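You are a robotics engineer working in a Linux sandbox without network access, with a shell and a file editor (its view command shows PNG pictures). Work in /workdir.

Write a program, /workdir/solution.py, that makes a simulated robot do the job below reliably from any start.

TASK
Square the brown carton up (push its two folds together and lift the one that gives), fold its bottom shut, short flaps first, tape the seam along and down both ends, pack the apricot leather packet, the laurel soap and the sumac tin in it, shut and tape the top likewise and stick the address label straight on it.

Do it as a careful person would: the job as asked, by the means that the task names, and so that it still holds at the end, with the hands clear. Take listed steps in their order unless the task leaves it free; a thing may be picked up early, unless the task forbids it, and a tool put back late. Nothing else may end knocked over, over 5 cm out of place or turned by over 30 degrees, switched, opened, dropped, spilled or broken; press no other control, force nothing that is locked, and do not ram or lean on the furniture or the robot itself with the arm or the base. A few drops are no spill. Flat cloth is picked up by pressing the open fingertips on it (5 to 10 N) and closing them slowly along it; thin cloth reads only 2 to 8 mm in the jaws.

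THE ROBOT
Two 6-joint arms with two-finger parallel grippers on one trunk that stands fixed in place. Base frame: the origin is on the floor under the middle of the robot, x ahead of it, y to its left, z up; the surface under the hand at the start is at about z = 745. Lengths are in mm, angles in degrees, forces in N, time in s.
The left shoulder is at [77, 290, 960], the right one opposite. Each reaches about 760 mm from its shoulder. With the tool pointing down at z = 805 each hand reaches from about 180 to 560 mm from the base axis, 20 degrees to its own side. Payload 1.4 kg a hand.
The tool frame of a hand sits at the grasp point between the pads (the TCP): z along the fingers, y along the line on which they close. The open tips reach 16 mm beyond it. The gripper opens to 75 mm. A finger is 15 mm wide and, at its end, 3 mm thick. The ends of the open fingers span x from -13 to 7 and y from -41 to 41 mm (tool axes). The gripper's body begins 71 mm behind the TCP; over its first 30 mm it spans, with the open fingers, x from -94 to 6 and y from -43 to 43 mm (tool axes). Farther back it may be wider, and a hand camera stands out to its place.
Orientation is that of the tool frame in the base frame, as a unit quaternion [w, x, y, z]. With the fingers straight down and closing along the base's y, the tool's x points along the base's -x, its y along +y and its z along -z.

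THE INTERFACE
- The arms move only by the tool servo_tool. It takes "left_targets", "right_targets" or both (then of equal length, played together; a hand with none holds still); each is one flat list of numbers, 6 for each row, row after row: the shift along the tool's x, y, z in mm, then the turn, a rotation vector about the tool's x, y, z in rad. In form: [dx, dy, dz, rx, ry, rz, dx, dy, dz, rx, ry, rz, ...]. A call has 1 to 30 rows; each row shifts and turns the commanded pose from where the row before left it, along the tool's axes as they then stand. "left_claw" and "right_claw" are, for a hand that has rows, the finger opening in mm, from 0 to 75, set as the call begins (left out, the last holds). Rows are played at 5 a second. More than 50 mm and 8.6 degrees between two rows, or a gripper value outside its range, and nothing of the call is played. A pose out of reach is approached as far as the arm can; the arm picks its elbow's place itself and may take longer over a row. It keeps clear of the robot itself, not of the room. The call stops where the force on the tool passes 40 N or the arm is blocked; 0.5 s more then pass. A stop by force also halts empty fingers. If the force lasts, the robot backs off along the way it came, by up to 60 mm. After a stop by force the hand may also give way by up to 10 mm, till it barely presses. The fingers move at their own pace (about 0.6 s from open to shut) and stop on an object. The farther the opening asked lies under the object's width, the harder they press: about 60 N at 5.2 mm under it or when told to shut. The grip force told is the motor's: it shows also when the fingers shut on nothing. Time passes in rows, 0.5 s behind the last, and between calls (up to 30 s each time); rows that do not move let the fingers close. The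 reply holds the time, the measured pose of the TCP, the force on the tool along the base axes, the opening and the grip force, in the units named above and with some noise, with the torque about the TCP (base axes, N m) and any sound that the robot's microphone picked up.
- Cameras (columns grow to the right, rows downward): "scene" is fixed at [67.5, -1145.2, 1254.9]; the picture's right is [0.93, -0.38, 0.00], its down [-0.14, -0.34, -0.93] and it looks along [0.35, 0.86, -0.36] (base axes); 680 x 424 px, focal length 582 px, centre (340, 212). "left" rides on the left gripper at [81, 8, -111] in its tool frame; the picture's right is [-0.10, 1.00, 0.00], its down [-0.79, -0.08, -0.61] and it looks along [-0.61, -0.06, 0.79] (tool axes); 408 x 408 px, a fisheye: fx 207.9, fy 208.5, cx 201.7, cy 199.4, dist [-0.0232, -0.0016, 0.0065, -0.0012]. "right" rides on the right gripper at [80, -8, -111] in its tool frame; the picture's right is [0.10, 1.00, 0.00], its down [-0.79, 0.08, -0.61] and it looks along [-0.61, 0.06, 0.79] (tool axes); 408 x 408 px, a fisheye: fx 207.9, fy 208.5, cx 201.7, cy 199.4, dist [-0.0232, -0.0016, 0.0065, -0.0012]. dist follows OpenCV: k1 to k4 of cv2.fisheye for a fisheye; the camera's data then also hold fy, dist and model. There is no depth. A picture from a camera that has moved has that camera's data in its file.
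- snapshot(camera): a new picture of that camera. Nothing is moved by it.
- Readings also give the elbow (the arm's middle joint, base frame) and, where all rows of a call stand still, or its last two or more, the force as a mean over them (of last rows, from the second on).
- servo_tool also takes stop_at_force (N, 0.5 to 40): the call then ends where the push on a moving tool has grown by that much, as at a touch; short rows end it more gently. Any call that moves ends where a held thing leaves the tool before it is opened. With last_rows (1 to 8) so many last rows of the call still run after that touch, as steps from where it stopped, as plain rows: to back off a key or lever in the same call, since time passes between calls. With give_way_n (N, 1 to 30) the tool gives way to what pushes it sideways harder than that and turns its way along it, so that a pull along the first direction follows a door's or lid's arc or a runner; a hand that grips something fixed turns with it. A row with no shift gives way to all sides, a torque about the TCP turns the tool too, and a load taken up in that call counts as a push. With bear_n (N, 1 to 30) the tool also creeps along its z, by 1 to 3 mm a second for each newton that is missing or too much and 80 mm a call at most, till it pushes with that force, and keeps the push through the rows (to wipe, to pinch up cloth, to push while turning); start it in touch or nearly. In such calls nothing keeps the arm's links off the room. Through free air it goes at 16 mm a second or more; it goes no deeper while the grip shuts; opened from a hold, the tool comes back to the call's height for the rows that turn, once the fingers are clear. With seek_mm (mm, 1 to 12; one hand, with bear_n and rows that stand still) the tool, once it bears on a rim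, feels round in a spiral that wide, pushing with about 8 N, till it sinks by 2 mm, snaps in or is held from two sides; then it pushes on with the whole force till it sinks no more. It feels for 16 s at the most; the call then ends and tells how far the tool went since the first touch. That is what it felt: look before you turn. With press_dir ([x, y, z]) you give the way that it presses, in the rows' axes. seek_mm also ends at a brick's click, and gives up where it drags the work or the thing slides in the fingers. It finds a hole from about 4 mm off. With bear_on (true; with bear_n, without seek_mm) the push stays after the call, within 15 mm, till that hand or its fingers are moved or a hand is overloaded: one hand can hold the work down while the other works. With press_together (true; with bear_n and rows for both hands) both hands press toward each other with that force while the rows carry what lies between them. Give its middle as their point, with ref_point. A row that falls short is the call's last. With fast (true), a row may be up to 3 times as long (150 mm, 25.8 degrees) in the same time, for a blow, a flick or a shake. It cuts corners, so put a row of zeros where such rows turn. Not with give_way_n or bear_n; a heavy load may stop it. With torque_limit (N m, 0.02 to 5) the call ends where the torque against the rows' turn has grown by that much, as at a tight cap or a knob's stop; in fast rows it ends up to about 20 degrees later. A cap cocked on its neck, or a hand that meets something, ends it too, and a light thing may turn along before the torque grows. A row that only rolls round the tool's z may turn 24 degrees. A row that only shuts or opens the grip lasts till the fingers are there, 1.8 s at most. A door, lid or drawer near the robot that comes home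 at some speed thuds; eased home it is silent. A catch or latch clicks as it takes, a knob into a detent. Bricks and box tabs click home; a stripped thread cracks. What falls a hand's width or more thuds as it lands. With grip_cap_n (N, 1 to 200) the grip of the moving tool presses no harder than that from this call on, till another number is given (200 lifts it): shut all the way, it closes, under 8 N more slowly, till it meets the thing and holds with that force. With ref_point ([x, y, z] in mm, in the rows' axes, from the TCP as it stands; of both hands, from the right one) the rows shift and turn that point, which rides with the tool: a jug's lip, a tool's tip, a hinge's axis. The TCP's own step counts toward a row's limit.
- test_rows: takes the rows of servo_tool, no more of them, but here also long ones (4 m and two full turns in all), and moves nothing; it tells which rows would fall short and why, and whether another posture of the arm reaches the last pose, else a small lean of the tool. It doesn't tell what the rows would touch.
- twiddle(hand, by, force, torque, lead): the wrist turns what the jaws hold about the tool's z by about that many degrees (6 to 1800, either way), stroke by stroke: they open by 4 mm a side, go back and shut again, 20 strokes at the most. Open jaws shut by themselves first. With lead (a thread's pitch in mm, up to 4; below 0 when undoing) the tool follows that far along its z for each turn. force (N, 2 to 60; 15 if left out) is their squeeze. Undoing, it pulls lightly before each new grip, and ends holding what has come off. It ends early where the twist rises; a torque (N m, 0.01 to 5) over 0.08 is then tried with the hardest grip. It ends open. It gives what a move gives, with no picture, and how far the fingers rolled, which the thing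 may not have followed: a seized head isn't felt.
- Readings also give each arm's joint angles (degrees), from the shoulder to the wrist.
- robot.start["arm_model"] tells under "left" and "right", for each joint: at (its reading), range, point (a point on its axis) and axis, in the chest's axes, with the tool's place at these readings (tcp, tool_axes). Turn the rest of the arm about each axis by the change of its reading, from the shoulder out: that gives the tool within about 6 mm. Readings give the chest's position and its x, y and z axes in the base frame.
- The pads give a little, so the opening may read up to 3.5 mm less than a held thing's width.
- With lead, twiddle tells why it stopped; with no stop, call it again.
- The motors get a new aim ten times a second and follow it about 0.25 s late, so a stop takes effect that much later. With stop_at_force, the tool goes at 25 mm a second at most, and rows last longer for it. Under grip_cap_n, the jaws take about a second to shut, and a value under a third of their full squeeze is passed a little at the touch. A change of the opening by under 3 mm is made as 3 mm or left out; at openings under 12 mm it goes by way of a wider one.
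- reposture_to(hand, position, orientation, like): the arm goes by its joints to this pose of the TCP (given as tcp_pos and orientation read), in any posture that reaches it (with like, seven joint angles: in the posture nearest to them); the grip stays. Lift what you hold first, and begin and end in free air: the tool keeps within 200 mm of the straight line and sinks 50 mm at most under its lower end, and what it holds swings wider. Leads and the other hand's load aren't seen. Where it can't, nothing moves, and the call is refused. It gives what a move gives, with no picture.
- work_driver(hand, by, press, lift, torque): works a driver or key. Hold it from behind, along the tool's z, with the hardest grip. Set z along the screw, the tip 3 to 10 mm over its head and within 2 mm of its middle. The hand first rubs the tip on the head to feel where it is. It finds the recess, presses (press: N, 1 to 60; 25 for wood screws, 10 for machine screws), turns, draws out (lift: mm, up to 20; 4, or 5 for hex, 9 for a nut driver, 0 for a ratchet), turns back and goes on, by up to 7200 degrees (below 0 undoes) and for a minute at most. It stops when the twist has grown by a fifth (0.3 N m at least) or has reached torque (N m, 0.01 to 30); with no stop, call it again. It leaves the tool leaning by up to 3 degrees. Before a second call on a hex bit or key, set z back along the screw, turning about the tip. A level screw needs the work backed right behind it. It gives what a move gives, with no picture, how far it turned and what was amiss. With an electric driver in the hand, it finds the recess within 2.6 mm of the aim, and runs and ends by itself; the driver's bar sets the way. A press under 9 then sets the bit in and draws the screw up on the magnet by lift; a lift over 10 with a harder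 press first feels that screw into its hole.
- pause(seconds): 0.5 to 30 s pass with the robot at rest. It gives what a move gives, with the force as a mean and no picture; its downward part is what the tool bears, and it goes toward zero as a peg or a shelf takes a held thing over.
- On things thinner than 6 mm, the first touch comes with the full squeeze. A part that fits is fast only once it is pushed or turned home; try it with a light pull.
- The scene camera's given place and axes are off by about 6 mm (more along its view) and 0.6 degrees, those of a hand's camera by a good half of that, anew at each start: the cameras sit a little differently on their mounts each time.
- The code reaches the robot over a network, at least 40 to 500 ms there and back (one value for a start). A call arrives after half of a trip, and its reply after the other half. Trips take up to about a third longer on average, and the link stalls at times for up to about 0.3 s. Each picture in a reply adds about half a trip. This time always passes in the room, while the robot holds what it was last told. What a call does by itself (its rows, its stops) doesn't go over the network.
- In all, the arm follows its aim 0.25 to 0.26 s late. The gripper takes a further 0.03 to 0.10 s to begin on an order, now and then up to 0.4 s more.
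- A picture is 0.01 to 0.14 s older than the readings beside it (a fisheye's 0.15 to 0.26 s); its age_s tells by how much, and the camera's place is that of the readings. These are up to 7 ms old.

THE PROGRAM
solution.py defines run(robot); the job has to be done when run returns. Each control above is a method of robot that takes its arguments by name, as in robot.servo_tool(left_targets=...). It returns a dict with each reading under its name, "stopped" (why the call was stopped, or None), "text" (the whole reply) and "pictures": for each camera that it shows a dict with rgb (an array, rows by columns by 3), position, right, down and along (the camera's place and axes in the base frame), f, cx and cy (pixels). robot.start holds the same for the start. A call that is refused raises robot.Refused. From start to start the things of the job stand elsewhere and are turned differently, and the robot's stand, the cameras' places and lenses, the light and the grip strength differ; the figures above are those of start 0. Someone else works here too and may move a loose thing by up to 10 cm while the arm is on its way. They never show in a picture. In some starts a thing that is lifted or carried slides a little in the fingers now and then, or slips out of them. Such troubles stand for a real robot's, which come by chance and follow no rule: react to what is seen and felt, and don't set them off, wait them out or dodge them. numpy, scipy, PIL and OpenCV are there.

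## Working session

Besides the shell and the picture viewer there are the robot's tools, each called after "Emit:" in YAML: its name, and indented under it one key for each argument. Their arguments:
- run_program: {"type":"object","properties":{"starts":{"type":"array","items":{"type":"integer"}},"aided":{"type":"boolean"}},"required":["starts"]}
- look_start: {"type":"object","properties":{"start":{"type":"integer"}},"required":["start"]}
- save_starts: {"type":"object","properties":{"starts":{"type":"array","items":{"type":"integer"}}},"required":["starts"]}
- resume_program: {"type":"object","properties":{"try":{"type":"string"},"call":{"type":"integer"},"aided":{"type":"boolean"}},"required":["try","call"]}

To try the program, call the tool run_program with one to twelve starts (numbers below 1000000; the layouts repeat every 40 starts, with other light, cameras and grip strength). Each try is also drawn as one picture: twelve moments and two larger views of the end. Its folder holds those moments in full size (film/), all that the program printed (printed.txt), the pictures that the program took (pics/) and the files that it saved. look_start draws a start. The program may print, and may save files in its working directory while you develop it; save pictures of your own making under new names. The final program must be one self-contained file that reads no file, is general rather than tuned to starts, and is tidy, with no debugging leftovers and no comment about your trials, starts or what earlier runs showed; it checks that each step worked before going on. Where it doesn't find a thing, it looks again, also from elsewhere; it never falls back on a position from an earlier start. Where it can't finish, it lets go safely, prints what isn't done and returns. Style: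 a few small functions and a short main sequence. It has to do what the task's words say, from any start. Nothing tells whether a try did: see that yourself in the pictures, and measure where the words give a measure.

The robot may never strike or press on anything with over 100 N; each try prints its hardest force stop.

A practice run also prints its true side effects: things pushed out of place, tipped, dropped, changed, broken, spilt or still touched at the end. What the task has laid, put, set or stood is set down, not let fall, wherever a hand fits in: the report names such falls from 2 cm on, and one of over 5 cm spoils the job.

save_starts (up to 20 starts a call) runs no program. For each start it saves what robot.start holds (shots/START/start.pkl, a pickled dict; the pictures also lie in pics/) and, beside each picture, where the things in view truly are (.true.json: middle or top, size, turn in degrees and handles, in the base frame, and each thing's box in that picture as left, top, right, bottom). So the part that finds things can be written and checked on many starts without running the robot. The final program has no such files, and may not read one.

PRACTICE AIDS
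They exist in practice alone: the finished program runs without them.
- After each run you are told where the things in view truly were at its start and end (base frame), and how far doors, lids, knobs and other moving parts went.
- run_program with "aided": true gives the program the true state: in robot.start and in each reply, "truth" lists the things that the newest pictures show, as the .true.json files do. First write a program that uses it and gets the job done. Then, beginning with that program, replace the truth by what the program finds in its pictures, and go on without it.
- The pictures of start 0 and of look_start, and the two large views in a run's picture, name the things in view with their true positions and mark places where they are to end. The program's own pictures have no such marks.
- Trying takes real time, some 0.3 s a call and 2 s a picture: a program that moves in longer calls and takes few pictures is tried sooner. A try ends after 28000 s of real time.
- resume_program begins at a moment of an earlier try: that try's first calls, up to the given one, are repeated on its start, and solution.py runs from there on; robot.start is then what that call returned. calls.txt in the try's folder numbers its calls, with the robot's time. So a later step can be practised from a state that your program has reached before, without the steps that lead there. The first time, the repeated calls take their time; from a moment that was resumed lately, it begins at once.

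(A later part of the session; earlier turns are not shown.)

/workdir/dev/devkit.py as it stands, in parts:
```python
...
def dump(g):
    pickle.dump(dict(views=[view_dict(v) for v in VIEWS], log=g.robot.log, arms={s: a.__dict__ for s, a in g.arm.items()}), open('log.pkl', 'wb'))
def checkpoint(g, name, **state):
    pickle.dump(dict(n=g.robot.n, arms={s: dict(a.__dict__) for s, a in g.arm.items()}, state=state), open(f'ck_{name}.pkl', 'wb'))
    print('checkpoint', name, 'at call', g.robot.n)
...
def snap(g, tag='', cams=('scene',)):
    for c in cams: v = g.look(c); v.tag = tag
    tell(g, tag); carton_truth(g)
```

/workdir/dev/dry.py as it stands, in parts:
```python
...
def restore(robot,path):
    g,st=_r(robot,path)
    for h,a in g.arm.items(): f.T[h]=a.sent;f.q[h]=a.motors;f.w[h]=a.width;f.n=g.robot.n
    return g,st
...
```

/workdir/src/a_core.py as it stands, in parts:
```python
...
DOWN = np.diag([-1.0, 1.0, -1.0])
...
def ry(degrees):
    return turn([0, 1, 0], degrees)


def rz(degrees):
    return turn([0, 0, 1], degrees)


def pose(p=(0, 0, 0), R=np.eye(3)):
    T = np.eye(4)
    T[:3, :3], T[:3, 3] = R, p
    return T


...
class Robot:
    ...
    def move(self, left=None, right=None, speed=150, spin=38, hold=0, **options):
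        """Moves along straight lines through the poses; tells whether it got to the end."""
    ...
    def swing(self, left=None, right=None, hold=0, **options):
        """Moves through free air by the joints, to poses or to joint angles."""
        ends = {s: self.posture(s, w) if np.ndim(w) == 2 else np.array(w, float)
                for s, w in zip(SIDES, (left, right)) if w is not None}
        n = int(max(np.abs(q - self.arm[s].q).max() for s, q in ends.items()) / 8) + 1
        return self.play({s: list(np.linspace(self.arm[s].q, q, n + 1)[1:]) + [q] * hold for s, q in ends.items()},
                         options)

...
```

```bash
cd /workdir; cat src/a_core.py; cat src/b_survey.py
```

```text
"""Erects a flat carton, tapes its bottom, packs it, tapes its top and labels it."""
import re

import cv2
import numpy as np
from scipy.optimize import least_squares
from scipy.spatial.transform import Rotation

SIDES = ("left", "right")
TABLE = 745.0
UP = np.array([0.0, 0.0, 1.0])
DOWN = np.diag([-1.0, 1.0, -1.0])


class Trouble(Exception):
    """A step did not work and could not be put right."""


# ---------------------------------------------------------------- geometry

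def unit(v):
    v = np.asarray(v, float)
    return v / np.linalg.norm(v)


def turn(axis, degrees):
    return cv2.Rodrigues(unit(axis) * np.radians(degrees))[0]


def rx(degrees):
    return turn([1, 0, 0], degrees)


def ry(degrees):
    return turn([0, 1, 0], degrees)


def rz(degrees):
    return turn([0, 0, 1], degrees)


def pose(p=(0, 0, 0), R=np.eye(3)):
    T = np.eye(4)
    T[:3, :3], T[:3, 3] = R, p
    return T


def inv(T):
    return pose(-T[:3, :3].T @ T[:3, 3], T[:3, :3].T)


def at(T, points):
    return np.asarray(points, float) @ T[:3, :3].T + T[:3, 3]


def shifted(T, by):
    return pose(T[:3, 3] + by, T[:3, :3])


def rotvec(R):
    return Rotation.from_matrix(R).as_rotvec()


def nudged(T, x):
    """T turned by x[:3] (degrees) and shifted by x[3:], both in its own axes."""
    return T @ pose(x[3:6], cv2.Rodrigues(np.radians(x[:3]))[0])


def blend(A, B, s):
    spin = cv2.Rodrigues(s * rotvec(A[:3, :3].T @ B[:3, :3]))[0]
    return pose(A[:3, 3] + s * (B[:3, 3] - A[:3, 3]), A[:3, :3] @ spin)


def gap(A, B):
    """Distance (mm) and angle (degrees) between two poses."""
    return np.linalg.norm(A[:3, 3] - B[:3, 3]), np.degrees(np.linalg.norm(rotvec(A[:3, :3].T @ B[:3, :3])))


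def axes(z, x):
    """The rotation with this z axis, and its x axis as near to x as can be."""
    z = unit(z)
    x = unit(np.asarray(x, float) - z * np.dot(z, x))
    return np.column_stack([x, np.cross(z, x), z])


def heading(v):
    return np.degrees(np.arctan2(v[1], v[0]))


def wrap(degrees, period=360):
    return (degrees + period / 2) % period - period / 2


# ---------------------------------------------------------------- arms

class Arm:
    """Kinematics of one arm, with the difference between its motors and its links."""

    JOINTS = [0, 1, 3, 4, 5, 6]
    FLEX = np.array([0, 0.058, 0.06, 0.37, 0.66, 0])  # degrees per N m
    PLAY = np.array([0, 0, 0, 0.09, 0.08, 0])
    GIVE = np.degrees(1 / np.array([80, 80, 80, 25, 10, 10]))  # of the motors, in degrees per N m

    def __init__(self, start, side):
        model = start["arm_model"][side]
        self.side = side
        self.zero, self.range, self.point, self.axis = (
            np.array(model[key], float)[self.JOINTS] for key in ("at", "range", "point", "axis"))
        self.axis /= np.linalg.norm(self.axis, axis=1, keepdims=True)
        self.tool = pose(model["tcp"], axes(model["tool_axes"][2], model["tool_axes"][0]))
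        self.chest = pose(start["chest position"], axes(start["chest axes"][2], start["chest axes"][0]))
        self.offset = np.zeros(6)
        self.mount = np.zeros(6)
        self.reread(start)

    def chain(self, q):
        """The tool's pose, and a point and the direction of every joint's axis."""
        T, points, dirs = self.chest, np.empty((6, 3)), np.empty((6, 3))
        for i, angle in enumerate(np.radians(q - self.zero)):
            points[i], dirs[i] = T[:3, :3] @ self.point[i] + T[:3, 3], T[:3, :3] @ self.axis[i]
            R = cv2.Rodrigues(self.axis[i] * angle)[0]
            T = T @ pose(self.point[i] - R @ self.point[i], R)
        return T @ self.tool, points, dirs

    def fk(self, q):
        return self.chain(q)[0]

    def ik(self, T, q):
        """Joint angles for the pose, starting from q, and by how much they miss it."""
        low, high = (self.range + self.offset[:, None] + [2.5, -2.5]).T
        for _ in range(40):
            F, points, dirs = self.chain(q)
            miss = np.r_[T[:3, 3] - F[:3, 3], 200 * cv2.Rodrigues(T[:3, :3] @ F[:3, :3].T)[0].ravel()]
            if np.linalg.norm(miss) < 0.1:
                break
            J = np.vstack([np.cross(dirs, F[:3, 3] - points).T, 200 * dirs.T])
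            step = np.degrees(np.linalg.solve(J.T @ J + 20 * np.eye(6), J.T @ miss))
            q, before = np.clip(q + step * min(1, 25 / np.abs(step).max()), low, high), q
            if np.abs(q - before).max() < 0.003:
                break
        return q, np.linalg.norm(miss)

    def sag(self, q):
        """How far the links bend under their own weight, in degrees at each joint."""
        F, p, dirs = self.chain(q)
        centres = np.array([(p[1] + p[2]) / 2, (p[2] + p[3]) / 2, p[4], p[5], at(F, [-44, 0, -100])])
        weights = np.outer([1.5, 1.0, 0.45, 0.4, 0.6], -9.81e-3 * UP)
        torque = np.array([np.cross(centres[max(j - 1, 0):] - p[j], weights[max(j - 1, 0):]).sum(0) @ dirs[j]
                           for j in range(6)])
        return self.FLEX * torque + self.PLAY * np.tanh(torque / 0.08)

    def read(self, reply):
        w, x, y, z = reply[self.side + "_orientation"]
        self.told = pose(reply[self.side + "_tcp_pos"], Rotation.from_quat([x, y, z, w]).as_matrix())
        self.motors = np.array(reply[self.side + "_joint angles"], float)[self.JOINTS]
        self.force = np.array(reply.get(self.side + "_mean force", reply[self.side + "_wrist_force"]), float)
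        self.width = reply[self.side + "_grip_width"]

    def reread(self, reply):
        """Takes the measured pose as the commanded one, as the robot does after a stop."""
        self.read(reply)
        self.sent, self.push = self.told, np.zeros(3)
        self.rebase()

    def rebase(self):
        self.q = self.motors + self.offset + self.sag(self.motors)
        self.goal = self.true()

    def true(self):
        """Where the tool really is."""
        q = self.motors
        return self.fk(q + self.offset + self.sag(q)) @ inv(self.fk(q)) @ self.told

    def order(self, row):
        """The pose to command so that the links take the angles row[:6] while the tool pushes with row[6:]."""
        q = row[:6]
        F, points, dirs = self.chain(q)
        torque = np.cross(dirs, F[:3, 3] - points) @ row[6:] / 1000
        return self.fk(q - self.offset - self.sag(q) + torque * (self.GIVE + self.FLEX))


class Robot:
    """Moves the hands through true poses."""

    def __init__(self, robot):
        self.robot = robot
        self.arm = {side: Arm(robot.start, side) for side in SIDES}
        self.reply = robot.start

    def move(self, left=None, right=None, speed=150, spin=38, hold=0, **options):
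        """Moves along straight lines through the poses; tells whether it got to the end."""
        ways = {s: w if isinstance(w, list) else [w] for s, w in zip(SIDES, (left, right)) if w is not None}
        now = {s: self.arm[s].goal for s in ways}
        rows = {s: [] for s in ways}
        for i in range(max(map(len, ways.values()))):
            to = {s: w[min(i, len(w) - 1)] for s, w in ways.items()}
            n = int(np.ceil(max(5 * max(np.divide(gap(now[s], to[s]), (speed, spin))) for s in ways) - 0.01)) or 1
            for s in ways:
                rows[s] += [blend(now[s], to[s], (k + 1) / n) for k in range(n)]
            now = to
        return self.play({s: self.solve(s, r + r[-1:] * hold) for s, r in rows.items()}, options)

    def solve(self, side, poses):
        arm, rows = self.arm[side], []
        q = arm.q
        for T in poses:
            q, miss = arm.ik(T, q)
            if miss > 12:
                raise Trouble(f"the {side} hand cannot reach {T[:3, 3].round()}")
            rows.append(q)
        return rows

    def swing(self, left=None, right=None, hold=0, **options):
        """Moves through free air by the joints, to poses or to joint angles."""
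        ends = {s: self.posture(s, w) if np.ndim(w) == 2 else np.array(w, float)
                for s, w in zip(SIDES, (left, right)) if w is not None}
        n = int(max(np.abs(q - self.arm[s].q).max() for s, q in ends.items()) / 8) + 1
        return self.play({s: list(np.linspace(self.arm[s].q, q, n + 1)[1:]) + [q] * hold for s, q in ends.items()},
                         options)

    def posture(self, side, T):
        arm = self.arm[side]
        for seed in (arm.q, *([20, 10, 90, 50, 90, roll] for roll in (0.0, 90.0, -90.0))):
            q, miss = arm.ik(T, np.array(seed))
            if miss < 3:
                return q
        raise Trouble(f"the {side} hand cannot reach {T[:3, 3].round()}")

    def play(self, rows, options):
        """Sends rows of joint angles, split into steps and calls that the servo accepts."""
        steps = {s: [] for s in rows}
        last = {s: (np.r_[self.arm[s].q, self.arm[s].push], self.arm[s].sent) for s in rows}
        for s, angles in rows.items():
            pushes = np.linspace(self.arm[s].push, options.pop(s + "_push", self.arm[s].push), len(angles) + 1)
            rows[s] = np.hstack([angles, pushes[1:]])
        for row in zip(*rows.values()):
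            ends = {s: (r, self.arm[s].order(r)) for s, r in zip(rows, row)}
            n = int(max(max(np.divide(gap(last[s][1], ends[s][1]), (46, 8))) for s in rows)) + 1
            for s in rows:
                between = np.linspace(last[s][0], ends[s][0], n + 1)[1:-1]
                steps[s] += [(r, self.arm[s].order(r)) for r in between] + [ends[s]]
            last = ends
        count = len(next(iter(steps.values())))
        return all(self.send({s: steps[s][first:first + 30] for s in rows}, options) for first in range(0, count, 30))

    def send(self, steps, options):
        call = dict(options)
        for side, part in steps.items():
            poses = [self.arm[side].sent] + [T for _, T in part]
            call[side + "_targets"] = [float(v) for A, B in zip(poses, poses[1:]) for D in [inv(A) @ B]
                                       for v in (*D[:3, 3], *rotvec(D[:3, :3]))]
        self.reply = reply = self.robot.servo_tool(**call)
        short = re.findall(r"(\w+) hand out of reach[^\n]*?\(row (\d+):[^\n]*?short by ([\d.]+) mm", reply["text"])
        for side, arm in self.arm.items():
            arm.read(reply)
            if side in steps and reply["stopped"]:
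                arm.reread(reply)
            elif side in steps:
                k = int(short[0][1]) - 1 if short else len(steps[side]) - 1
                before = steps[side][k - 1] if k else (np.r_[arm.q, arm.push], arm.sent)
                row, T = steps[side][k]
                lost = sum(float(mm) for hand, _, mm in short if hand == side) / (gap(before[1], T)[0] + 1e-6)
                row, arm.sent = row + min(lost, 1) * (before[0] - row), blend(T, before[1], min(lost, 1))
                arm.q, arm.push, arm.goal = row[:6], row[6:], arm.fk(row[:6])
        return not (reply["stopped"] or short)

    def grip(self, side, width, rows=4, **options):
        self.move(**{side: self.arm[side].goal, side + "_claw": float(width)}, hold=rows - 1, **options)
        return self.arm[side].width

    def settle(self, side, T, within=1.5):
        """Moves to the pose in free air and makes up for the joints' friction."""
        arm = self.arm[side]
        self.move(**{side: T})
        for _ in range(2):
            off, tilt = gap(arm.true(), T)
            if off > within or tilt > 1:
                self.move(**{side: arm.goal @ inv(arm.true()) @ T})

    def look(self, name):
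        picture = self.robot.snapshot(camera=name)["pictures"][name]
        return View(picture, self.arm.get(name))


# ---------------------------------------------------------------- cameras

class View:
    """A picture with its camera; a hand's camera follows the arm's calibration."""

    def __init__(self, picture, arm=None):
        self.rgb = np.ascontiguousarray(picture["rgb"])
        self.f = np.array([picture["f"], picture.get("fy", picture["f"])])
        self.c = np.array([picture["cx"], picture["cy"]])
        self.k = np.r_[picture["dist"][::-1], 1] if picture.get("model") == "fisheye" else None
        self.T = pose(picture["position"], axes(picture["along"], picture["right"]))
        self.arm = arm
        if arm:
            self.q, self.opening = arm.motors + arm.sag(arm.motors), arm.width
            self.on_tool = inv(arm.fk(arm.motors)) @ self.T
            self.place()

    def place(self):
        self.hand = self.arm.fk(self.q + self.arm.offset)
        self.T = nudged(self.hand @ self.on_tool, self.arm.mount)

    def pixels(self, points):
        X = (np.asarray(points, float) - self.T[:3, 3]) @ self.T[:3, :3]
        if self.k is None:
            return X[..., :2] / np.maximum(X[..., 2:], 1e-3) * self.f + self.c
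        r = np.linalg.norm(X[..., :2], axis=-1, keepdims=True) + 1e-9
        angle = np.minimum(np.arctan2(r, X[..., 2:]), 1.5)
        return X[..., :2] / r * angle * np.polyval(self.k, angle ** 2) * self.f + self.c

    def bearings(self, uv):
        """Unit rays in the camera's own axes."""
        m = (np.asarray(uv, float) - self.c) / self.f
        r = np.linalg.norm(m, axis=-1, keepdims=True) + 1e-9
        angle = np.arctan(r) if self.k is None else r
        for _ in range(0 if self.k is None else 5):
            angle = r / np.polyval(self.k, angle ** 2)
        return np.concatenate([m / r * np.sin(angle), np.cos(angle)], -1)

    def on_level(self, uv, z):
        ray = self.bearings(uv) @ self.T[:3, :3].T
        return self.T[:3, 3] + ray * (z - self.T[2, 3]) / np.minimum(ray[..., 2:], -1e-3)

    def clear(self):
        """1 where the picture shows the room rather than the hand or the lens's rim."""
        mask = np.ones(self.rgb.shape[:2], np.uint8)
        if self.arm:
            rows, cols = np.indices(mask.shape)
            mask[np.hypot(cols - self.c[0], rows - self.c[1]) > 212] = 0
            y = self.opening / 2
            parts = [[(x, s * w, z) for x, z, thick in ((9, 18, 6), (-15, 18, 6), (10, -66, 34), (-96, -66, 30))
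                      for w in (y - 3, y + thick)] for s in (-1, 1)]
            parts.append([(x, w, z) for x in (12, -96) for w in (-48, 48) for z in (-60, -100)])
            parts.append([(x, w, z) for x in (-6, -80) for w in (-34, 34) for z in (-90, -200)])
            for corners in map(np.array, parts):
                cloud = np.linspace(corners[:, None], corners[None], 5).reshape(-1, 3)
                cv2.fillConvexPoly(mask, cv2.convexHull(self.pixels(at(self.hand, cloud)).astype(np.int32)), 0)
        return mask


# ---------------------------------------------------------------- calibration

def matched_rays(views):
    """Features seen in two views: the views' indices and the ray in each."""
    sift, found = cv2.SIFT_create(contrastThreshold=0.012, enable_precise_upscale=True), []
    for view in views:
        mask = cv2.erode(view.clear(), np.ones((9, 9), np.uint8))
        keys, d = sift.detectAndCompute(cv2.cvtColor(view.rgb, cv2.COLOR_RGB2GRAY), mask)
        small = np.array([key.size < 9 for key in keys])
        found.append((view.bearings([key.pt for key in keys])[small], np.sqrt(d / d.sum(1, keepdims=True))[small]))
    out = []
    for i, (a, da) in enumerate(found):
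        for j, (b, db) in enumerate(found[:i]):
            dist = np.sqrt(np.maximum(2 - 2 * da @ db.T, 0))
            k, two = dist.argmin(1), np.partition(dist, 1, axis=1)[:, :2]
            normal = np.cross(unit(views[j].T[:3, 3] - views[i].T[:3, 3]), a @ views[i].T[:3, :3].T)
            good = (two[:, 0] < 0.75 * two[:, 1]) & (dist.argmin(0)[k] == np.arange(len(k)))
            good &= np.abs((normal * (b[k] @ views[j].T[:3, :3].T)).sum(1)) < 0.25
            out += [(i, j, a[m], b[k[m]]) for m in np.flatnonzero(good)]
    return [np.array(column) for column in zip(*out)]


def calibrate(arms, views):
    """Fits the joints' offsets and the cameras' mounts so that the views agree with each other."""
    i, j, a, b = matched_rays(views)
    spread = np.tile([0.6, 0.3, 0.4, 1.5, 1.5, 4, 0.3, 0.3, 0.3, 3, 3, 6], 2)

    def misfit(x):
        for arm, values in zip(arms, (x * spread).reshape(2, 2, 6)):
            arm.offset, arm.mount = values
        for view in views:
            view.place()
        T = np.array([view.T for view in views])
        ra, rb = np.einsum("nij,nj->ni", T[i, :3, :3], a), np.einsum("nij,nj->ni", T[j, :3, :3], b)
        na, nb = (np.cross(T[j, :3, 3] - T[i, :3, 3], r) for r in (ra, rb))
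        return 208 * (na * rb).sum(1) / np.sqrt((na ** 2).sum(1) + (nb ** 2).sum(1))

    x = np.zeros(24)
    for scale in (12, 6, 3, 2, 1, 1, 0.6, 0.6, 0.6):
        r = misfit(x)
        J = np.column_stack([(misfit(x + 1e-3 * e) - r) / 1e-3 for e in np.eye(24)])
        step = np.zeros(24)
        for _ in range(6):
            w = 1 / (1 + ((r + J @ step) / scale) ** 2) / (3 * scale) ** 2
            step = -np.linalg.solve(J.T * w @ J + np.eye(24), J.T * w @ r + x)
        x += step
    agreeing = np.count_nonzero(np.abs(misfit(x)) < 1)
    for arm in arms:
        arm.rebase()
    return agreeing


SURVEY = [[0, 9, 99, 72, 90, 0], [2, 33, 68, 78, 90, 80], [10, 23, 91, 58, 125, 32], [20, -3, 117, 14, 105, 11],
          [38, 22, 88, 58, 97, 38], [36, 14, 96, 52, 80, -55], [10, 22, 84, 73, 90, -95], [14, 3, 119, 46, 52, -12]]


def survey(bot):
    """Looks over the table from several postures and calibrates the arms on these views."""
    views = []
    for k in range(len(SURVEY)):
        bot.swing(left=SURVEY[k - 4], right=SURVEY[k], hold=2)
        views += [bot.look(side) for side in SIDES]
    agreeing = calibrate(list(bot.arm.values()), views)
    return views, agreeing
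```

```bash
cd /workdir; cat dev/devkit.py; cat dev/go.sh dev/mk.sh; cat dev/e11.py; cat dev/e9.py; cat dev/util.py
```

```text
# ---- development only
import pickle, os, time
np.set_printoptions(precision=1, suppress=True, linewidth=200)
class Spy:
    """counts calls, logs replies"""
    def __init__(s, robot): s.r = robot; s.start = robot.start; s.n = 0; s.log = []; s.Refused = getattr(robot, 'Refused', Exception)
    def __getattr__(s, name):
        def call(**a):
            r = getattr(s.r, name)(**a); s.n += 1; s.last = r
            s.log.append((s.n, name, {k: v for k, v in r.items() if k != 'pictures'}))
            if r.get('stopped') or 'out of reach' in r['text']: print('  call', s.n, 'STOP', r['stopped'] or [l for l in r['text'].split('\n') if 'reach' in l])
            for l in r['text'].split('\n'):
                if 'sound' in l or 'heard' in l or 'microphone' in l: print('  call', s.n, l)
            return r
        return call
VIEWS = []
_look = Robot.look
def _spy_look(self, name):
    v = _look(self, name); v.n = self.robot.n; v.name = name; v.truth = self.robot.last.get('truth'); v.hands = {s: a.true() for s, a in self.arm.items()}
    VIEWS.append(v); return v
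Robot.look = _spy_look
_send = Robot.send
def _spy_send(self, steps, options):
    ok = _send(self, steps, options); self.robot.log[-1][2]['sent'] = {s: a.sent for s, a in self.arm.items()}
    return ok
Robot.send = _spy_send
def view_dict(v):
    d = dict(v.__dict__); d['arm'] = v.arm.side if v.arm else None; return d
def dump(g):
    pickle.dump(dict(views=[view_dict(v) for v in VIEWS], log=g.robot.log, arms={s: a.__dict__ for s, a in g.arm.items()}), open('log.pkl', 'wb'))
def checkpoint(g, name, **state):
    pickle.dump(dict(n=g.robot.n, arms={s: dict(a.__dict__) for s, a in g.arm.items()}, state=state), open(f'ck_{name}.pkl', 'wb'))
    print('checkpoint', name, 'at call', g.robot.n)
def restore(robot, path):
    d = pickle.load(open(path, 'rb')); g = Robot.__new__(Robot); g.robot = Spy(robot); g.robot.n = d['n']; g.reply = robot.start; g.arm = {}
    for s in SIDES:
        g.arm[s] = Arm.__new__(Arm); g.arm[s].push = np.zeros(3); g.arm[s].__dict__.update(d['arms'][s])
    return g, d['state']
def tell(g, tag=''):
    out = [tag]
    for s, a in g.arm.items():
        out.append(f"{s[0]} {a.true()[:3,3].round()} e{(a.true()[:3,3]-a.goal[:3,3]).round()} a{gap(a.true(),a.goal)[1]:.0f} F{a.force.round()} w{a.width:.0f}")
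    print(g.robot.n, *out)
SHORT = {'back bottom flap': 'Bb', 'front bottom flap': 'Fb', 'left bottom flap': 'Lb', 'right bottom flap': 'Rb', 'back top flap': 'Bt', 'front top flap': 'Ft', 'left top flap': 'Lt', 'right top flap': 'Rt', 'left wall': 'L', 'right wall': 'R', 'back wall': 'B'}
KNOWN = {}
def carton_truth(g, tag=''):
    out = []
    for t in g.robot.last.get('truth') or []:
        KNOWN[t['name']] = t
        n = t['name'].replace('brown carton', '').strip()
        if n in SHORT: out.append(f"{SHORT[n]}{t['now']:.0f}")
        elif n == '': out.append(f"C{np.array(t['centre']).astype(int)}y{t['yaw']:.0f}t{t.get('tilt')}")
    print('   ', tag, *sorted(out))
def snap(g, tag='', cams=('scene',)):
    for c in cams: v = g.look(c); v.tag = tag
    tell(g, tag); carton_truth(g)
#!/bin/bash
# go.sh exp.py start : build + dry run
cd /workdir; dev/mk.sh $1; python3 dev/dry.py ${2:-18} 2>&1 | grep -E -A3 "DRY|Trou|Error|Traceback" | cut -c1-220 | tail -${3:-20}; echo built
#!/bin/bash
# mk.sh exp.py : solution.py = src + devkit + experiment
cd /workdir; cat src/[a-y]_*.py dev/devkit.py "$@" > solution.py
def run(robot):
    g = Robot(Spy(robot))
    try:
        views, n = survey(g); print(n, *[(a.offset, a.mount) for a in g.arm.values()])
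        snap(g); checkpoint(g, 'survey')
    finally: dump(g)
def tip(p, R, x=-1.0, y=0.0):
    return pose(np.asarray(p, float) - R @ [x, y, 16], R)
def run(robot):
    g, st = restore(robot, '/workdir/runs/021_start18/ck_dragged.pkl')
    H = ('scene', 'left')
    try:
        RR = rx(40) @ DOWN; RP = ry(-15) @ DOWN
        RL = rz(-25) @ ry(-45) @ rz(-90) @ DOWN
        C = np.array([454, 30, 745.])
        g.move(right=tip(C + [0, -75, 50], RP), right_claw=40)
        g.move(right=tip(C + [0, -75, 10], RP), right_push=[0, 0, -14], speed=50)
        g.move(right=tip(C + [25, -72, 10], RP), right_push=[4, 0, -14], speed=50); g.move(right=g.arm['right'].goal, right_push=[0, 0, -14]); snap(g)
        t = KNOWN['brown carton back wall']['centre']
        C = np.array([t[0], t[1] + 150, 745.]); print(C)
        g.swing(left=tip(C + [-145, -130, 70], RL), left_claw=0)
        g.move(left=tip(C + [-145, -130, -1], RL), left_push=[0, 0, -3], speed=50); snap(g, 'down', H)
        checkpoint(g, 'down', C=C)
        g.move(left=tip(C + [-125, -130, -1], RL), left_push=[3, 0, -2], speed=20); snap(g, 'in', H)
        g.move(left=tip(C + [-120, -130, 15], RL), left_push=[3, 0, 2], speed=20); snap(g, 'up', H)
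        g.move(left=tip(C + [-100, -110, 25], RL), left_push=[2, 0, 0], speed=30); snap(g, 'up', H)
        g.move(left=[tip(C + [-100, -75, 18], RL), tip(C + [-100, -75, 2], RL)], left_push=[0, 0, 0], speed=30)
        g.move(left=tip(C + [-100, -75, 2], RL), left_push=[0, 0, -15], hold=3); snap(g, 'pinned', H)
        g.move(right=tip(C + [0, -75, 60], RP), right_push=[0, 0, 0])
        g.move(right=tip(C + [-45, -275, 40], RR, -1, -31))
        g.move(right=tip(C + [-45, -275, 0], RR, -1, -31), right_push=[0, 0, -2], speed=30)
        g.move(right=tip(C + [-45, -255, 0], RR, -1, -31), right_push=[0, 4, -2], speed=20); tell(g)
        checkpoint(g, 'under', C=C)
        for th in (8, 16, 30):
            a = np.radians(th)
            g.move(right=tip(C + [-45, -105 - 150 * np.cos(a), 150 * np.sin(a) - 5], RR, -1, -31), right_push=[0, 4, 2], speed=30); snap(g, th, H[:1])
        g.move(right=shifted(g.arm['right'].goal, [0, -50, 20]), right_push=[0, 0, 0], speed=50, hold=5); snap(g, 'released', H[:1])
    finally: dump(g)
import sys,json,glob,os
for _f in sorted(glob.glob('/workdir/src/[a-y]_*.py')): exec(compile(open(_f).read(),_f,'exec'))
import pickle
np.set_printoptions(precision=1, suppress=True, linewidth=200)
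def start(st): return pickle.load(open(f'/workdir/shots/{st%40}/start.pkl','rb'))
def truth(st):
    T={}
    for c in ('scene','left','right'):
        for t in json.load(open(f'/workdir/shots/{st%40}/pics/000_{c}.true.json'))['things']: T[t['name']]=t
    return T
def line(im,v,A,B,f=1,col=(0,255,0)):
    uv=(v.pixels(np.linspace(A,B,20))+.5)*f-.5
    cv2.polylines(im,[np.round(np.clip(uv,-5000,5000)*16).astype(np.int32)],False,col,1,cv2.LINE_AA,4)
def big(v,f): return cv2.resize(v.rgb[:,:,::-1],None,fx=f,fy=f,interpolation=cv2.INTER_CUBIC if f>=1 else cv2.INTER_AREA)
def grid(ims,n):
    h=max(i.shape[0] for i in ims); w=max(i.shape[1] for i in ims)
    ims=[cv2.copyMakeBorder(i,0,h-i.shape[0],0,w-i.shape[1],0) for i in ims]
    while len(ims)%n: ims.append(ims[0]*0)
    return np.vstack([np.hstack(ims[i:i+n]) for i in range(0,len(ims),n)])
def lastrun(k=-1): return sorted(glob.glob('/workdir/runs/*_start*'),key=lambda s:(int(s.split('/')[-1].split('_')[0]),os.path.getmtime(s)))[k]
def load(d=None):
    d=d or lastrun()
    if not d.startswith('/'): d=glob.glob('/workdir/runs/'+d+'*')[0]
    L=pickle.load(open(d+'/log.pkl','rb'));arms={}
    for s in SIDES: arms[s]=Arm.__new__(Arm);arms[s].__dict__.update(L['arms'][s])
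    V=[]
    for x in L['views']:
        v=View.__new__(View);v.__dict__.update(x);v.arm=arms.get(x['arm']);V.append(v)
    return V,arms,L['log']
def label(im,t):
    im=np.ascontiguousarray(im);cv2.putText(im,str(t),(4,16),0,.55,(0,0,0),3);cv2.putText(im,str(t),(4,16),0,.55,(0,255,255),1);return im
def ortho(v,B,x0,x1,y0,y1,z,res=.5,step=20):
    X,Y=np.meshgrid(np.arange(x0,x1,res),np.arange(y1,y0,-res))
    im=cv2.remap(np.ascontiguousarray(v.rgb[:,:,::-1]),v.pixels(at(B,np.dstack([X,Y,X*0+z]))).astype(np.float32),None,cv2.INTER_CUBIC)
    for x in range(int(np.ceil(x0/step))*step,x1,step):
        for y in range(int(np.ceil(y0/step))*step,y1,step): cv2.circle(im,(int((x-x0)/res),int((y1-y)/res)),2 if x%100==0 and y%100==0 else 1,(255,255,0),-1)
        cv2.putText(im,str(x),(int((x-x0)/res)-10,10),0,.35,(255,255,255))
    for y in range(int(np.ceil(y0/step))*step,y1,step): cv2.putText(im,str(y),(0,int((y1-y)/res)+4),0,.35,(255,255,255))
    return im
def save(im,n='a'): cv2.imwrite(f'/workdir/v/{n}.png',im)
def sheet(d=None,n=4,crop=(100,60,560,424),f=.8,sel=None,name='a'):
    V,_,_=load(d);ims=[]
    for v in (V if sel is None else V[sel]):
        if v.arm is None: im=v.rgb[crop[1]:crop[3],crop[0]:crop[2],::-1]
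        else: im=v.rgb[:crop[3]-crop[1],:,::-1]
        ims.append(label(cv2.resize(im,None,fx=f,fy=f,interpolation=cv2.INTER_AREA if f<1 else cv2.INTER_CUBIC),f"{v.n} {getattr(v,'tag','')}"))
    save(grid(ims,n),name)
```

Emit:
run_program:
  starts: [14]
  aided: true

```text
start 14: the program ran to its end; ended at 41 s after 25 calls; force stops 0; side effects: none; picture: runs/023_start14/film.png
truly, at the start (base frame, mm): apricot leather packet middle [402.0, 390.0, 760.0], turned -170.0 degrees; brown carton inside top [446.0, -24.0, 823.0], turned -90.0 degrees; laurel soap middle [360.0, -362.0, 766.0], turned -90.0 degrees; sumac tin middle [460.0, -366.0, 763.0], turned -94.0 degrees; address label middle [427.0, 255.0, 825.0], turned -170.0 degrees; brown carton back bottom flap middle [402.0, -174.0, 756.0], turned to 0.0 degrees (shut 90.0, open 0.0); brown carton right bottom flap middle [406.0, -209.0, 749.0], turned to -0.0 degrees (shut 90.0, open 0.0); brown carton left bottom flap middle [406.0, 11.0, 753.0], turned to 0.0 degrees (shut 90.0, open 0.0); label feeder middle [433.0, 222.0, 787.0], turned -170.0 degrees; brown carton front bottom flap middle [402.0, -24.0, 747.0], turned to 0.0 degrees (shut 90.0, open 0.0); brown carton back wall middle [496.0, -173.0, 756.0], turned to 178.0 degrees (shut 90.0, open 0.0); brown carton right wall middle [496.0, -209.0, 749.0], turned to 2.0 degrees (shut 90.0, open 0.0); brown carton left wall middle [495.0, 12.0, 753.0], turned to 2.0 degrees (shut 90.0, open 0.0); label tray middle [420.0, 297.0, 751.0], turned -170.0 degrees; brown carton back top flap middle [590.0, -173.0, 756.0], turned to 0.0 degrees (shut 90.0, open 0.0); brown carton right top flap middle [586.0, -208.0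, 749.0], turned to -0.0 degrees (shut 90.0, open 0.0)
truly, at the end (base frame, mm): brown carton middle [496.0, -23.0, 747.0], turned -90.0 degrees; apricot leather packet middle [402.0, 390.0, 760.0], turned -170.0 degrees; brown carton inside top [446.0, -24.0, 823.0], turned -90.0 degrees; laurel soap middle [360.0, -362.0, 766.0], turned -90.0 degrees; sumac tin middle [460.0, -366.0, 763.0], turned -94.0 degrees; address label middle [427.0, 255.0, 825.0], turned -170.0 degrees; brown carton back bottom flap middle [402.0, -174.0, 756.0], turned to 0.0 degrees (shut 90.0, open 0.0); brown carton right bottom flap middle [406.0, -209.0, 749.0], turned to -0.0 degrees (shut 90.0, open 0.0); label feeder middle [433.0, 222.0, 787.0], turned -170.0 degrees; brown carton front bottom flap middle [402.0, -24.0, 747.0], turned to 0.0 degrees (shut 90.0, open 0.0); brown carton left bottom flap middle [406.0, 11.0, 753.0], turned to 0.0 degrees (shut 90.0, open 0.0); brown carton back wall middle [496.0, -173.0, 756.0], turned to 178.0 degrees (shut 90.0, open 0.0); brown carton right wall middle [496.0, -209.0, 749.0], turned to 2.0 degrees (shut 90.0, open 0.0); label tray middle [420.0, 297.0, 751.0], turned -170.0 degrees; brown carton left wall middle [495.0, 12.0, 753.0], turned to 2.0 degrees (shut 90.0, open 0.0); brown carton back top flap middle [590.0, -173.0, 756.0], turned to 0.0 degrees (shut 90.0, open 0.0)
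truly, parts that move: brown carton back bottom flap turns from 90 (shut) to 0 (open) degrees: 0 at the start, 0 to 0 on the way, 0 at the end; brown carton right bottom flap turns from 90 (shut) to 0 (open) degrees: -0 at the start, -0 to -0 on the way, -0 at the end; brown carton left bottom flap turns from 90 (shut) to 0 (open) degrees: 0 at the start, 0 to 0 on the way, 0 at the end; brown carton front bottom flap turns from 90 (shut) to 0 (open) degrees: 0 at the start, 0 to 0 on the way, 0 at the end; brown carton back wall turns from 90 (shut) to 0 (open) degrees: 178 at the start, 178 to 178 on the way, 178 at the end; brown carton right wall turns from 90 (shut) to 0 (open) degrees: 2 at the start, 2 to 2 on the way, 2 at the end; brown carton left wall turns from 90 (shut) to 0 (open) degrees: 2 at the start, 2 to 2 on the way, 2 at the end; brown carton back top flap turns from 90 (shut) to 0 (open) degrees: 0 at the start, 0 to 0 on the way, 0 at the end
1041 (array([ 1.9, -0.1, -0.2,  0. ,  2.6,  3.5]), array([-0.1,  0. ,  0. , -0.1,  1.4, -3. ])) (array([-0.3,  0.2,  0.5,  2.6,  2. , -2.9]), array([-0.1, -0. , -0. , -0.7,  3.1,  2.3]))
25  l [ 460.  182. 1001.] e[0. 0. 0.] a0 F[ 3. -1.  1.] w75 r [ 297. -151.  922.] e[0. 0. 0.] a0 F[ 3. -0.  0.] w75
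     B178 Bb0 Bt0 C[496 -23 747]y-90t0 Fb0 L2 Lb0 R2 Rb-0
checkpoint survey at call 25
```

View /workdir/start0/pics/000_scene.png

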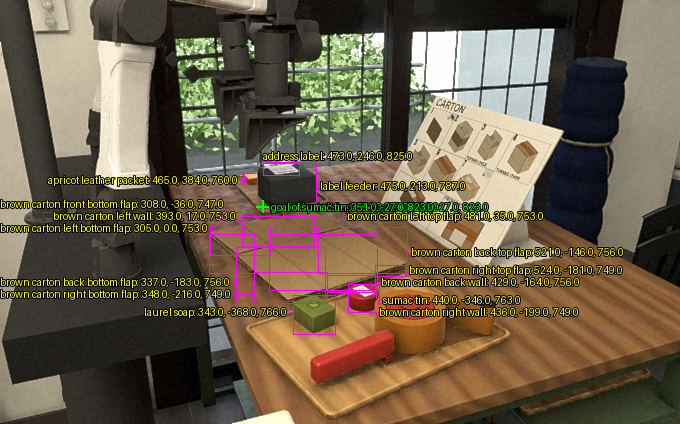

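```bash
cd /workdir; for f in e5 e6 e7 e8; do echo "## $f"; sed -n 3,60p dev/$f.py | cut -c1-230; done; for r in 015 016 017 018 019; do echo "# $r"; cut -c1-170 runs/${r}_start18/printed.txt | tail -14; done
```

```text
## e5
    views, n = survey(g); print(n, time.time() - t)
    for a in g.arm.values(): print(np.array2string(np.r_[a.offset, a.mount], precision=2))
    g.look('scene')
    checkpoint(g, 'survey'); dump(g)
## e6
def run(robot):
    g, st = restore(robot, '/workdir/runs/008_start18/ck_survey.pkl')
    try:
        g.swing(left=pose([330, 280, 930], DOWN), right=tip([450, -150, 800], DOWN))
        g.settle('right', tip([450, -150, 766], DOWN))
        g.move(right=tip([450, -150, 738], DOWN), speed=50)
        g.move(right=tip([385, -115, 738], DOWN), speed=60); tell(g)
        p = g.arm['right'].true()
        g.move(right=[p, shifted(p, [0, 0, 40])]); snap(g, 'dragged')
        t = KNOWN['brown carton back wall']['centre']
        C = np.array([t[0], t[1] + 150, 745.]); print(C)
        RR = rx(25) @ DOWN
        g.move(left=tip(C + [0, 125, 60], DOWN), right=tip(C + [0, -272, 60], RR, -31), left_claw=0, right_claw=60)
        g.settle('left', tip(C + [0, 120, 15], DOWN)); g.settle('right', tip(C + [0, -270, 15], RR, -31)); tell(g)
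        g.move(left=tip(C + [0, 120, -8], DOWN), right=tip(C + [0, -270, -8], RR, -31), speed=40); snap(g, 'down')
        checkpoint(g, 'folds', C=C)
        g.move(left=tip(C + [0, 108, -8], DOWN), right=tip(C + [0, -250, -6], RR, -31), speed=30); snap(g, 'pushed')
        for th in (10, 20, 40, 60, 75, 90):
            a = np.radians(th)
            g.move(left=tip(C + [0, 108 - 150 * (1 - np.cos(a)), -8], rx(-max(0, th - 45) * .9) @ DOWN), right=tip(C + [0, -253, 150 * np.sin(a) - th / 3], rx(25 + th / 4.5) @ DOWN, -31), speed=50); snap(g, th)
        checkpoint(g, 'square', C=C)
        g.move(right=shifted(g.arm['right'].goal, [0, -50, 60]), speed=50, hold=5); snap(g, 'released')
    finally: dump(g)
## e7
    try:
        g.swing(right=[-50, 0, 100, 70, 90, 0], left=pose([400, 100, 980], ry(-30) @ DOWN))
        p = np.array([470, -60, 930.]); d = unit(p - [-26, -676, 1296]); z = unit(np.cross(d, UP))
        for w in (75, 0):
            for x in (np.cross(d, z), -d):
                g.swing(left=pose(p, axes(z, x)), left_claw=w, hold=3); print(g.arm['left'].q); snap(g)
    finally: dump(g)
## e8
def run(robot):
    g, st = restore(robot, '/workdir/runs/012_start18/ck_folds.pkl'); C = st['C']
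    H = ('right',)
    try:
        RR = rx(35) @ DOWN
        g.move(left=tip(C + [0, 122, -4], DOWN), right=tip(C + [0, -274, 0], RR, -31), left_push=[0, 0, -4], right_push=[0, 0, -4], speed=40); tell(g)
        g.move(left=tip(C + [0, 113, -4], DOWN), right=tip(C + [0, -258, 0], RR, -31), left_push=[0, -6, -4], right_push=[0, 6, -4], speed=10); snap(g, 'in', H)
        g.move(left=tip(C + [0, 113, -4], DOWN), right=tip(C + [0, -258, 25], RR, -31), left_push=[0, -8, -4], right_push=[0, 8, 1], speed=30); snap(g, 'up', H)
        for S in (12, 16, 20, 24):
            g.move(left=tip(C + [0, 113, -4], DOWN), right=tip(C + [0, -258, 25], RR, -31), left_push=[0, -S, -4], right_push=[0, S, 2], hold=3); snap(g, S, H)
            if KNOWN['brown carton left wall']['now'] > 10: break
        snap(g)
    finally: dump(g)
# 015
44 in l [403. 143. 758.] e[-2. -7.  1.] a2 F[6. 3. 2.] w0 r [ 403. -205.  774.] e[-2. -0. -2.] a1 F[ 1. -5.  2.] w60
     B178 Bb0 Bt0 C[406  39 747]y-90t0 L2 Lb0 Lt0 R2 Rb-0 Rt-0
46 up l [398. 133. 757.] e[ -7. -17.   0.] a5 F[-2.  4.  6.] w0 r [ 404. -185.  808.] e[-1. 20.  7.] a5 F[-6. -2. -0.] w60
     B178 Bb0 Bt0 C[404  29 766]y-88t10 Ft0 L2 Lb0 Lt0 R2 Rb-0
48 12 l [395. 118. 758.] e[-10. -32.   1.] a7 F[-1.  5. -1.] w0 r [ 400. -171.  820.] e[-5. 33. 19.] a9 F[ 2. -5.  1.] w60
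     B178 Bb0 Bt0 C[401  15 774]y-89t15 Fb0 Ft0 L2 Lb0 Lt0 R2 Rb-0
50 16 l [394. 116. 758.] e[-11. -34.   1.] a8 F[ 3.  8. -2.] w0 r [ 400. -168.  827.] e[-5. 36. 27.] a10 F[-5. -6.  1.] w60
     B178 Bb0 Bt0 C[401  15 776]y-88t15 Fb0 Ft0 L2 Lb0 Lt0 R2 Rb-0
52 20 l [394. 115. 759.] e[-11. -35.   2.] a8 F[ 0. 12. -2.] w0 r [ 400. -165.  834.] e[-5. 40. 33.] a12 F[ -2. -10.   2.] w61
     B178 Bb0 Bt0 C[400  16 777]y-88t16 Fb0 Ft0 L2 Lb0 Lt0 R2 Rb-0
54 24 l [392. 115. 759.] e[-13. -35.   2.] a8 F[-2. 17. -1.] w0 r [ 400. -161.  841.] e[-5. 44. 40.] a14 F[  1. -16.   4.] w61
     B178 Bb0 Bt0 C[399  17 779]y-88t17 Fb0 Ft0 L2 Lb0 Lt0 R2 Rb-0
55  l [392. 115. 759.] e[-13. -35.   2.] a8 F[-2. 17. -1.] w0 r [ 400. -161.  841.] e[-5. 44. 40.] a14 F[  1. -16.   4.] w61
     B178 Bb0 Bt0 C[399  17 779]y-88t17 Fb0 Ft0 L2 Lb0 Lt0 R2 Rb-0
# 016
44  l [400. 164. 757.] e[-6.  1. -0.] a1 F[-5.  2.  6.] w30 r [ 403. -243.  763.] e[-3. -2.  2.] a1 F[-1.  0.  5.] w30
checkpoint folds at call 44
46 6 l [401. 151. 758.] e[-5.  2.  1.] a2 F[1. 7. 2.] w30 r [ 403. -223.  758.] e[-3.  2. -3.] a1 F[ 4. -4. -0.] w30
     B178 Bt0 C[405  45 747]y-90t0 Ft0 L2 Lb0 Lt0 R2 Rb-0 Rt-0
48 12 l [401. 149. 758.] e[-5.  0.  1.] a2 F[ 0. 11.  2.] w30 r [ 403. -222.  760.] e[-3.  3. -1.] a2 F[ -0. -10.  -2.] w30
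     B178 Bt0 C[405  44 747]y-90t0 Ft0 L2 Lb0 Lt0 R2 Rb-0 Rt-0
50 18 l [400. 148. 759.] e[-6. -1.  2.] a2 F[-2. 18.  0.] w30 r [ 402. -220.  762.] e[-4.  5.  1.] a2 F[ -1. -17.  -1.] w30
     B178 Bt0 C[404  44 748]y-90t0 Ft0 L2 Lb0 Lt0 R2 Rb-0 Rt-0
52 24 l [399. 147. 760.] e[-7. -2.  3.] a2 F[ 0. 22.  1.] w30 r [ 401. -217.  763.] e[-5.  8.  2.] a3 F[ -3. -22.   0.] w30
     B178 Bt0 C[403  45 748]y-90t1 Ft0 L2 Lb0 Lt0 R2 Rb-0 Rt-0
54 30 l [399. 145. 761.] e[-7. -4.  4.] a3 F[ 7. 28. -1.] w30 r [ 401. -215.  765.] e[-5. 10.  4.] a3 F[ -0. -28.  -0.] w30
     B178 Bt0 C[402  45 749]y-90t1 Ft1 L2 Lb0 Lt-0 R2 Rb-0 Rt-0
56  l [399. 145. 761.] e[-7. -4.  4.] a3 F[ 7. 28. -1.] w30 r [ 401. -215.  765.] e[-5. 10.  4.] a3 F[ -0. -28.  -0.] w30
     B178 Bb0 Bt0 Fb0 L2 Lb0 Lt-0 R2 Rb-0
# 017
     B178 Bb0 C[407  51 747]y-90t0 Fb0 L2 Lb0 Lt0 R2 Rb-0 Rt-0
51 12 l [369. 136. 770.] e[-1.  4.  2.] a1 F[-0. 12.  6.] w51 r [ 370. -213.  770.] e[-1.  9.  3.] a2 F[  0. -11.   0.] w20
     B178 Bb0 C[408  51 750]y-90t2 Fb0 Ft0 L2 Lb0 Lt0 R2 Rb-0 Rt-0
53 18 l [369. 135. 770.] e[-1.  2.  2.] a1 F[ 2. 17.  6.] w51 r [ 370. -211.  772.] e[-1. 11.  5.] a3 F[  1. -16.   3.] w20
     B178 Bb0 C[408  52 750]y-90t2 Fb0 Ft0 L2 Lb0 Lt0 R2 Rb-0 Rt-0
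55 24 l [370. 132. 771.] e[-0. -0.  4.] a1 F[ 3. 22.  2.] w52 r [ 369. -209.  776.] e[-2. 12.  8.] a4 F[ -4. -22.   1.] w20
     B178 Bb0 C[407  52 751]y-90t2 Fb0 Ft0 L2 Lb0 Lt0 R2 Rb-0 Rt-0
57 30 l [368. 132. 771.] e[-2. -1.  4.] a1 F[ 3. 28.  6.] w52 r [ 368. -207.  777.] e[-3. 15. 10.] a4 F[ -1. -26.   1.] w20
     B178 Bb0 C[406  52 752]y-90t3 Fb0 Ft0 L2 Lb0 Lt0 R2 Rb-0 Rt-0
  call 58 STOP stopped in row 5 (right hand): the arm was blocked (hand on something outside); the commanded pose is now the measured one
59 35 l [367. 148. 769.] e[0. 0. 0.] a0 F[ 0.  0. -1.] w50 r [ 362. -225.  778.] e[0. 0. 0.] a0 F[-0. -2.  2.] w20
     B178 Bb0 C[404  53 747]y-90t0 Fb0 L2 Lb0 Lt0 R2 Rb-0 Rt-0
61  l [367. 148. 769.] e[0. 0. 0.] a0 F[ 0.  0. -1.] w50 r [ 362. -225.  778.] e[0. 0. 0.] a0 F[-0. -2.  2.] w20
     B178 Bb0 Bt0 C[403  51 747]y-90t0 Fb0 L2 Lb0 Lt0 R2 Rb-0
# 018
52 pulled l [482.  68. 766.] e[7. 1. 4.] a2 F[ 2. -1.  2.] w70 r [ 406. -227.  849.] e[ 1. -0.  1.] a0 F[-2.  1.  0.] w60
     B178 Bb0 Bt0 Ft-0 L2 Lt0 R2 Rb-0 Rt-0
55 pinned l [476.  70. 756.] e[11.  3. -3.] a2 F[ 8. -0. 13.] w70 r [ 406. -227.  849.] e[1. 0. 1.] a0 F[-2.  1.  1.] w60
     B178 Bb0 Bt0 C[356  29 747]y-79t0 Ft-0 L2 Lt0 R2 Rb-0 Rt-0
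[384.  32. 745.]
60 under l [476.  70. 756.] e[11.  3. -3.] a2 F[ 2.  2. 15.] w70 r [ 436. -210.  777.] e[ 3. -1. -1.] a1 F[ 5. -3.  2.] w60
     B178 Bb0 Bt0 C[356  29 747]y-79t0 Ft-0 L2 Lt0 R2 Rb-0 Rt-0
checkpoint under at call 60
63 12 l [476.  70. 756.] e[11.  3. -3.] a2 F[ 4.  1. 15.] w70 r [ 434. -209.  783.] e[ 1. -5. -8.] a1 F[-6. -2. -2.] w60
     B178 Bb0 Bt0 C[356  30 752]y-79t2 Ft-1 L2 Lt1 R2 Rb-0 Rt-0
66 25 l [478.  71. 756.] e[13.  3. -3.] a3 F[ 2.  2. 13.] w70 r [ 436. -208.  796.] e[ 3. -9. -7.] a1 F[ 1. -4. -4.] w60
     B178 Bb0 Bt0 Ft-1 L2 Lt1 R2 Rb-0 Rt-0
69 45 l [478.  71. 753.] e[13.  4. -6.] a3 F[ 3.  1. 15.] w70 r [ 433. -189.  825.] e[0. 3. 2.] a1 F[ 2. -0. -1.] w60
     B178 Bb-0 Bt0 C[348  40 747]y-79t0 Ft0 L2 Lt-0 R2 Rb0 Rt0
# 019
  call 60 STOP ["left hand out of reach, approached as far as the arm can: row 7 (row 7: the arm would meet the robot's body; short by 6.0 mm and 0.0 degrees)"]
  call 61 STOP ["left hand out of reach, approached as far as the arm can: row 1 (row 1: the arm would meet the robot's body; short by 31.0 mm and 4.0 degrees)"]
63 pinned l [299. -28. 771.] e[0. 0. 0.] a0 F[-1. -1. -1.] w0 r [ 403. -159.  812.] e[-0. -0.  0.] a0 F[ 0. -1.  1.] w60
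     B178 Bb0 Bt0 Fb0 Ft0 L2 Lb0 Lt0 R2 Rb-0 Rt-0
67  l [299. -28. 771.] e[0. 0. 0.] a0 F[-0. -1. -1.] w0 r [ 356. -198.  778.] e[-4.  7.  1.] a2 F[-6.  2.  3.] w60
checkpoint under at call 67
69 8 l [299. -28. 771.] e[0. 0. 0.] a0 F[ 0. -1. -0.] w0 r [ 358. -190.  800.] e[-2. 13.  7.] a4 F[-0.  1. -1.] w60
     B178 Bb0 Bt0 Fb0 Ft0 L2 Lb0 Lt0 R2 Rb0 Rt0
71 16 l [299. -28. 771.] e[0. 0. 0.] a0 F[ 0. -1. -1.] w0 r [ 358. -185.  820.] e[-2. 14.  7.] a4 F[-1.  0. -1.] w60
     B178 Bb0 Bt0 Fb0 Ft0 L2 Lb0 Lt0 R2 Rb0 Rt0
73 30 l [299. -28. 771.] e[0. 0. 0.] a0 F[-0. -1. -1.] w0 r [ 360. -171.  855.] e[-0. 13.  8.] a4 F[-1. -1. -2.] w60
     B178 Bb0 Bt0 Fb0 Ft0 L2 Lb0 Lt0 R2 Rb0 Rt0
75 released l [299. -28. 771.] e[0. 0. 0.] a0 F[ 0. -1. -0.] w0 r [ 360. -233.  867.] e[-0.  1.  0.] a1 F[-1. -0.  0.] w60
     B178 Bb0 Bt0 Fb0 Ft0 L2 Lb0 Lt0 R2 Rb0 Rt0
```

```bash
cd /workdir; cat > dev/e12.py <<'E'
def tip(p, R, x=-1.0, y=0.0):
    return pose(np.asarray(p, float) - R @ [x, y, 16], R)
def run(robot):
    g, st = restore(robot, '/workdir/runs/023_start14/ck_survey.pkl')
    H = ('scene', 'right')
    try:
        C = np.array([496, -23, 745.])
        P = lambda u, v, z: C + [v, -u, z]
        RP = rz(-35) @ ry(-25) @ DOWN
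        RR = rz(15) @ ry(-47) @ rz(90) @ DOWN
        g.swing(left=tip(P(-40, 0, 80), RP), right=tip(P(130, -145, 80), RR), left_claw=0, right_claw=0)
        g.move(left=tip(P(-40, 0, 8), RP), right=tip(P(130, -145, 0), RR), left_push=[0, 0, -10], right_push=[0, 0, -5], speed=50); snap(g, 'down', H)
        checkpoint(g, 'down', C=C)
        g.move(right=tip(P(130, -126, 0), RR), right_push=[5, 0, -2], speed=20); snap(g, 'in', H)
        g.move(right=tip(P(130, -122, 10), RR), right_push=[5, 0, 1], speed=15); snap(g, 'up', H)
        g.move(right=tip(P(130, -115, 22), RR), right_push=[4, 0, 2], speed=20); snap(g, 'up', H)
        g.move(right=tip(P(100, -90, 22), RR), right_push=[3, 0, 1], speed=30); snap(g, 'up', H)
        g.move(right=[tip(P(80, -85, 15), RR), tip(P(80, -85, 3), RR)], right_push=[0, 0, 0], speed=30)
        g.move(right=tip(P(80, -85, 3), RR), right_push=[0, 0, -8], hold=3); snap(g, 'pinned', H)
        checkpoint(g, 'pinned', C=C)
    finally: dump(g)
E
dev/go.sh dev/e12.py 14
```

```text
built
```

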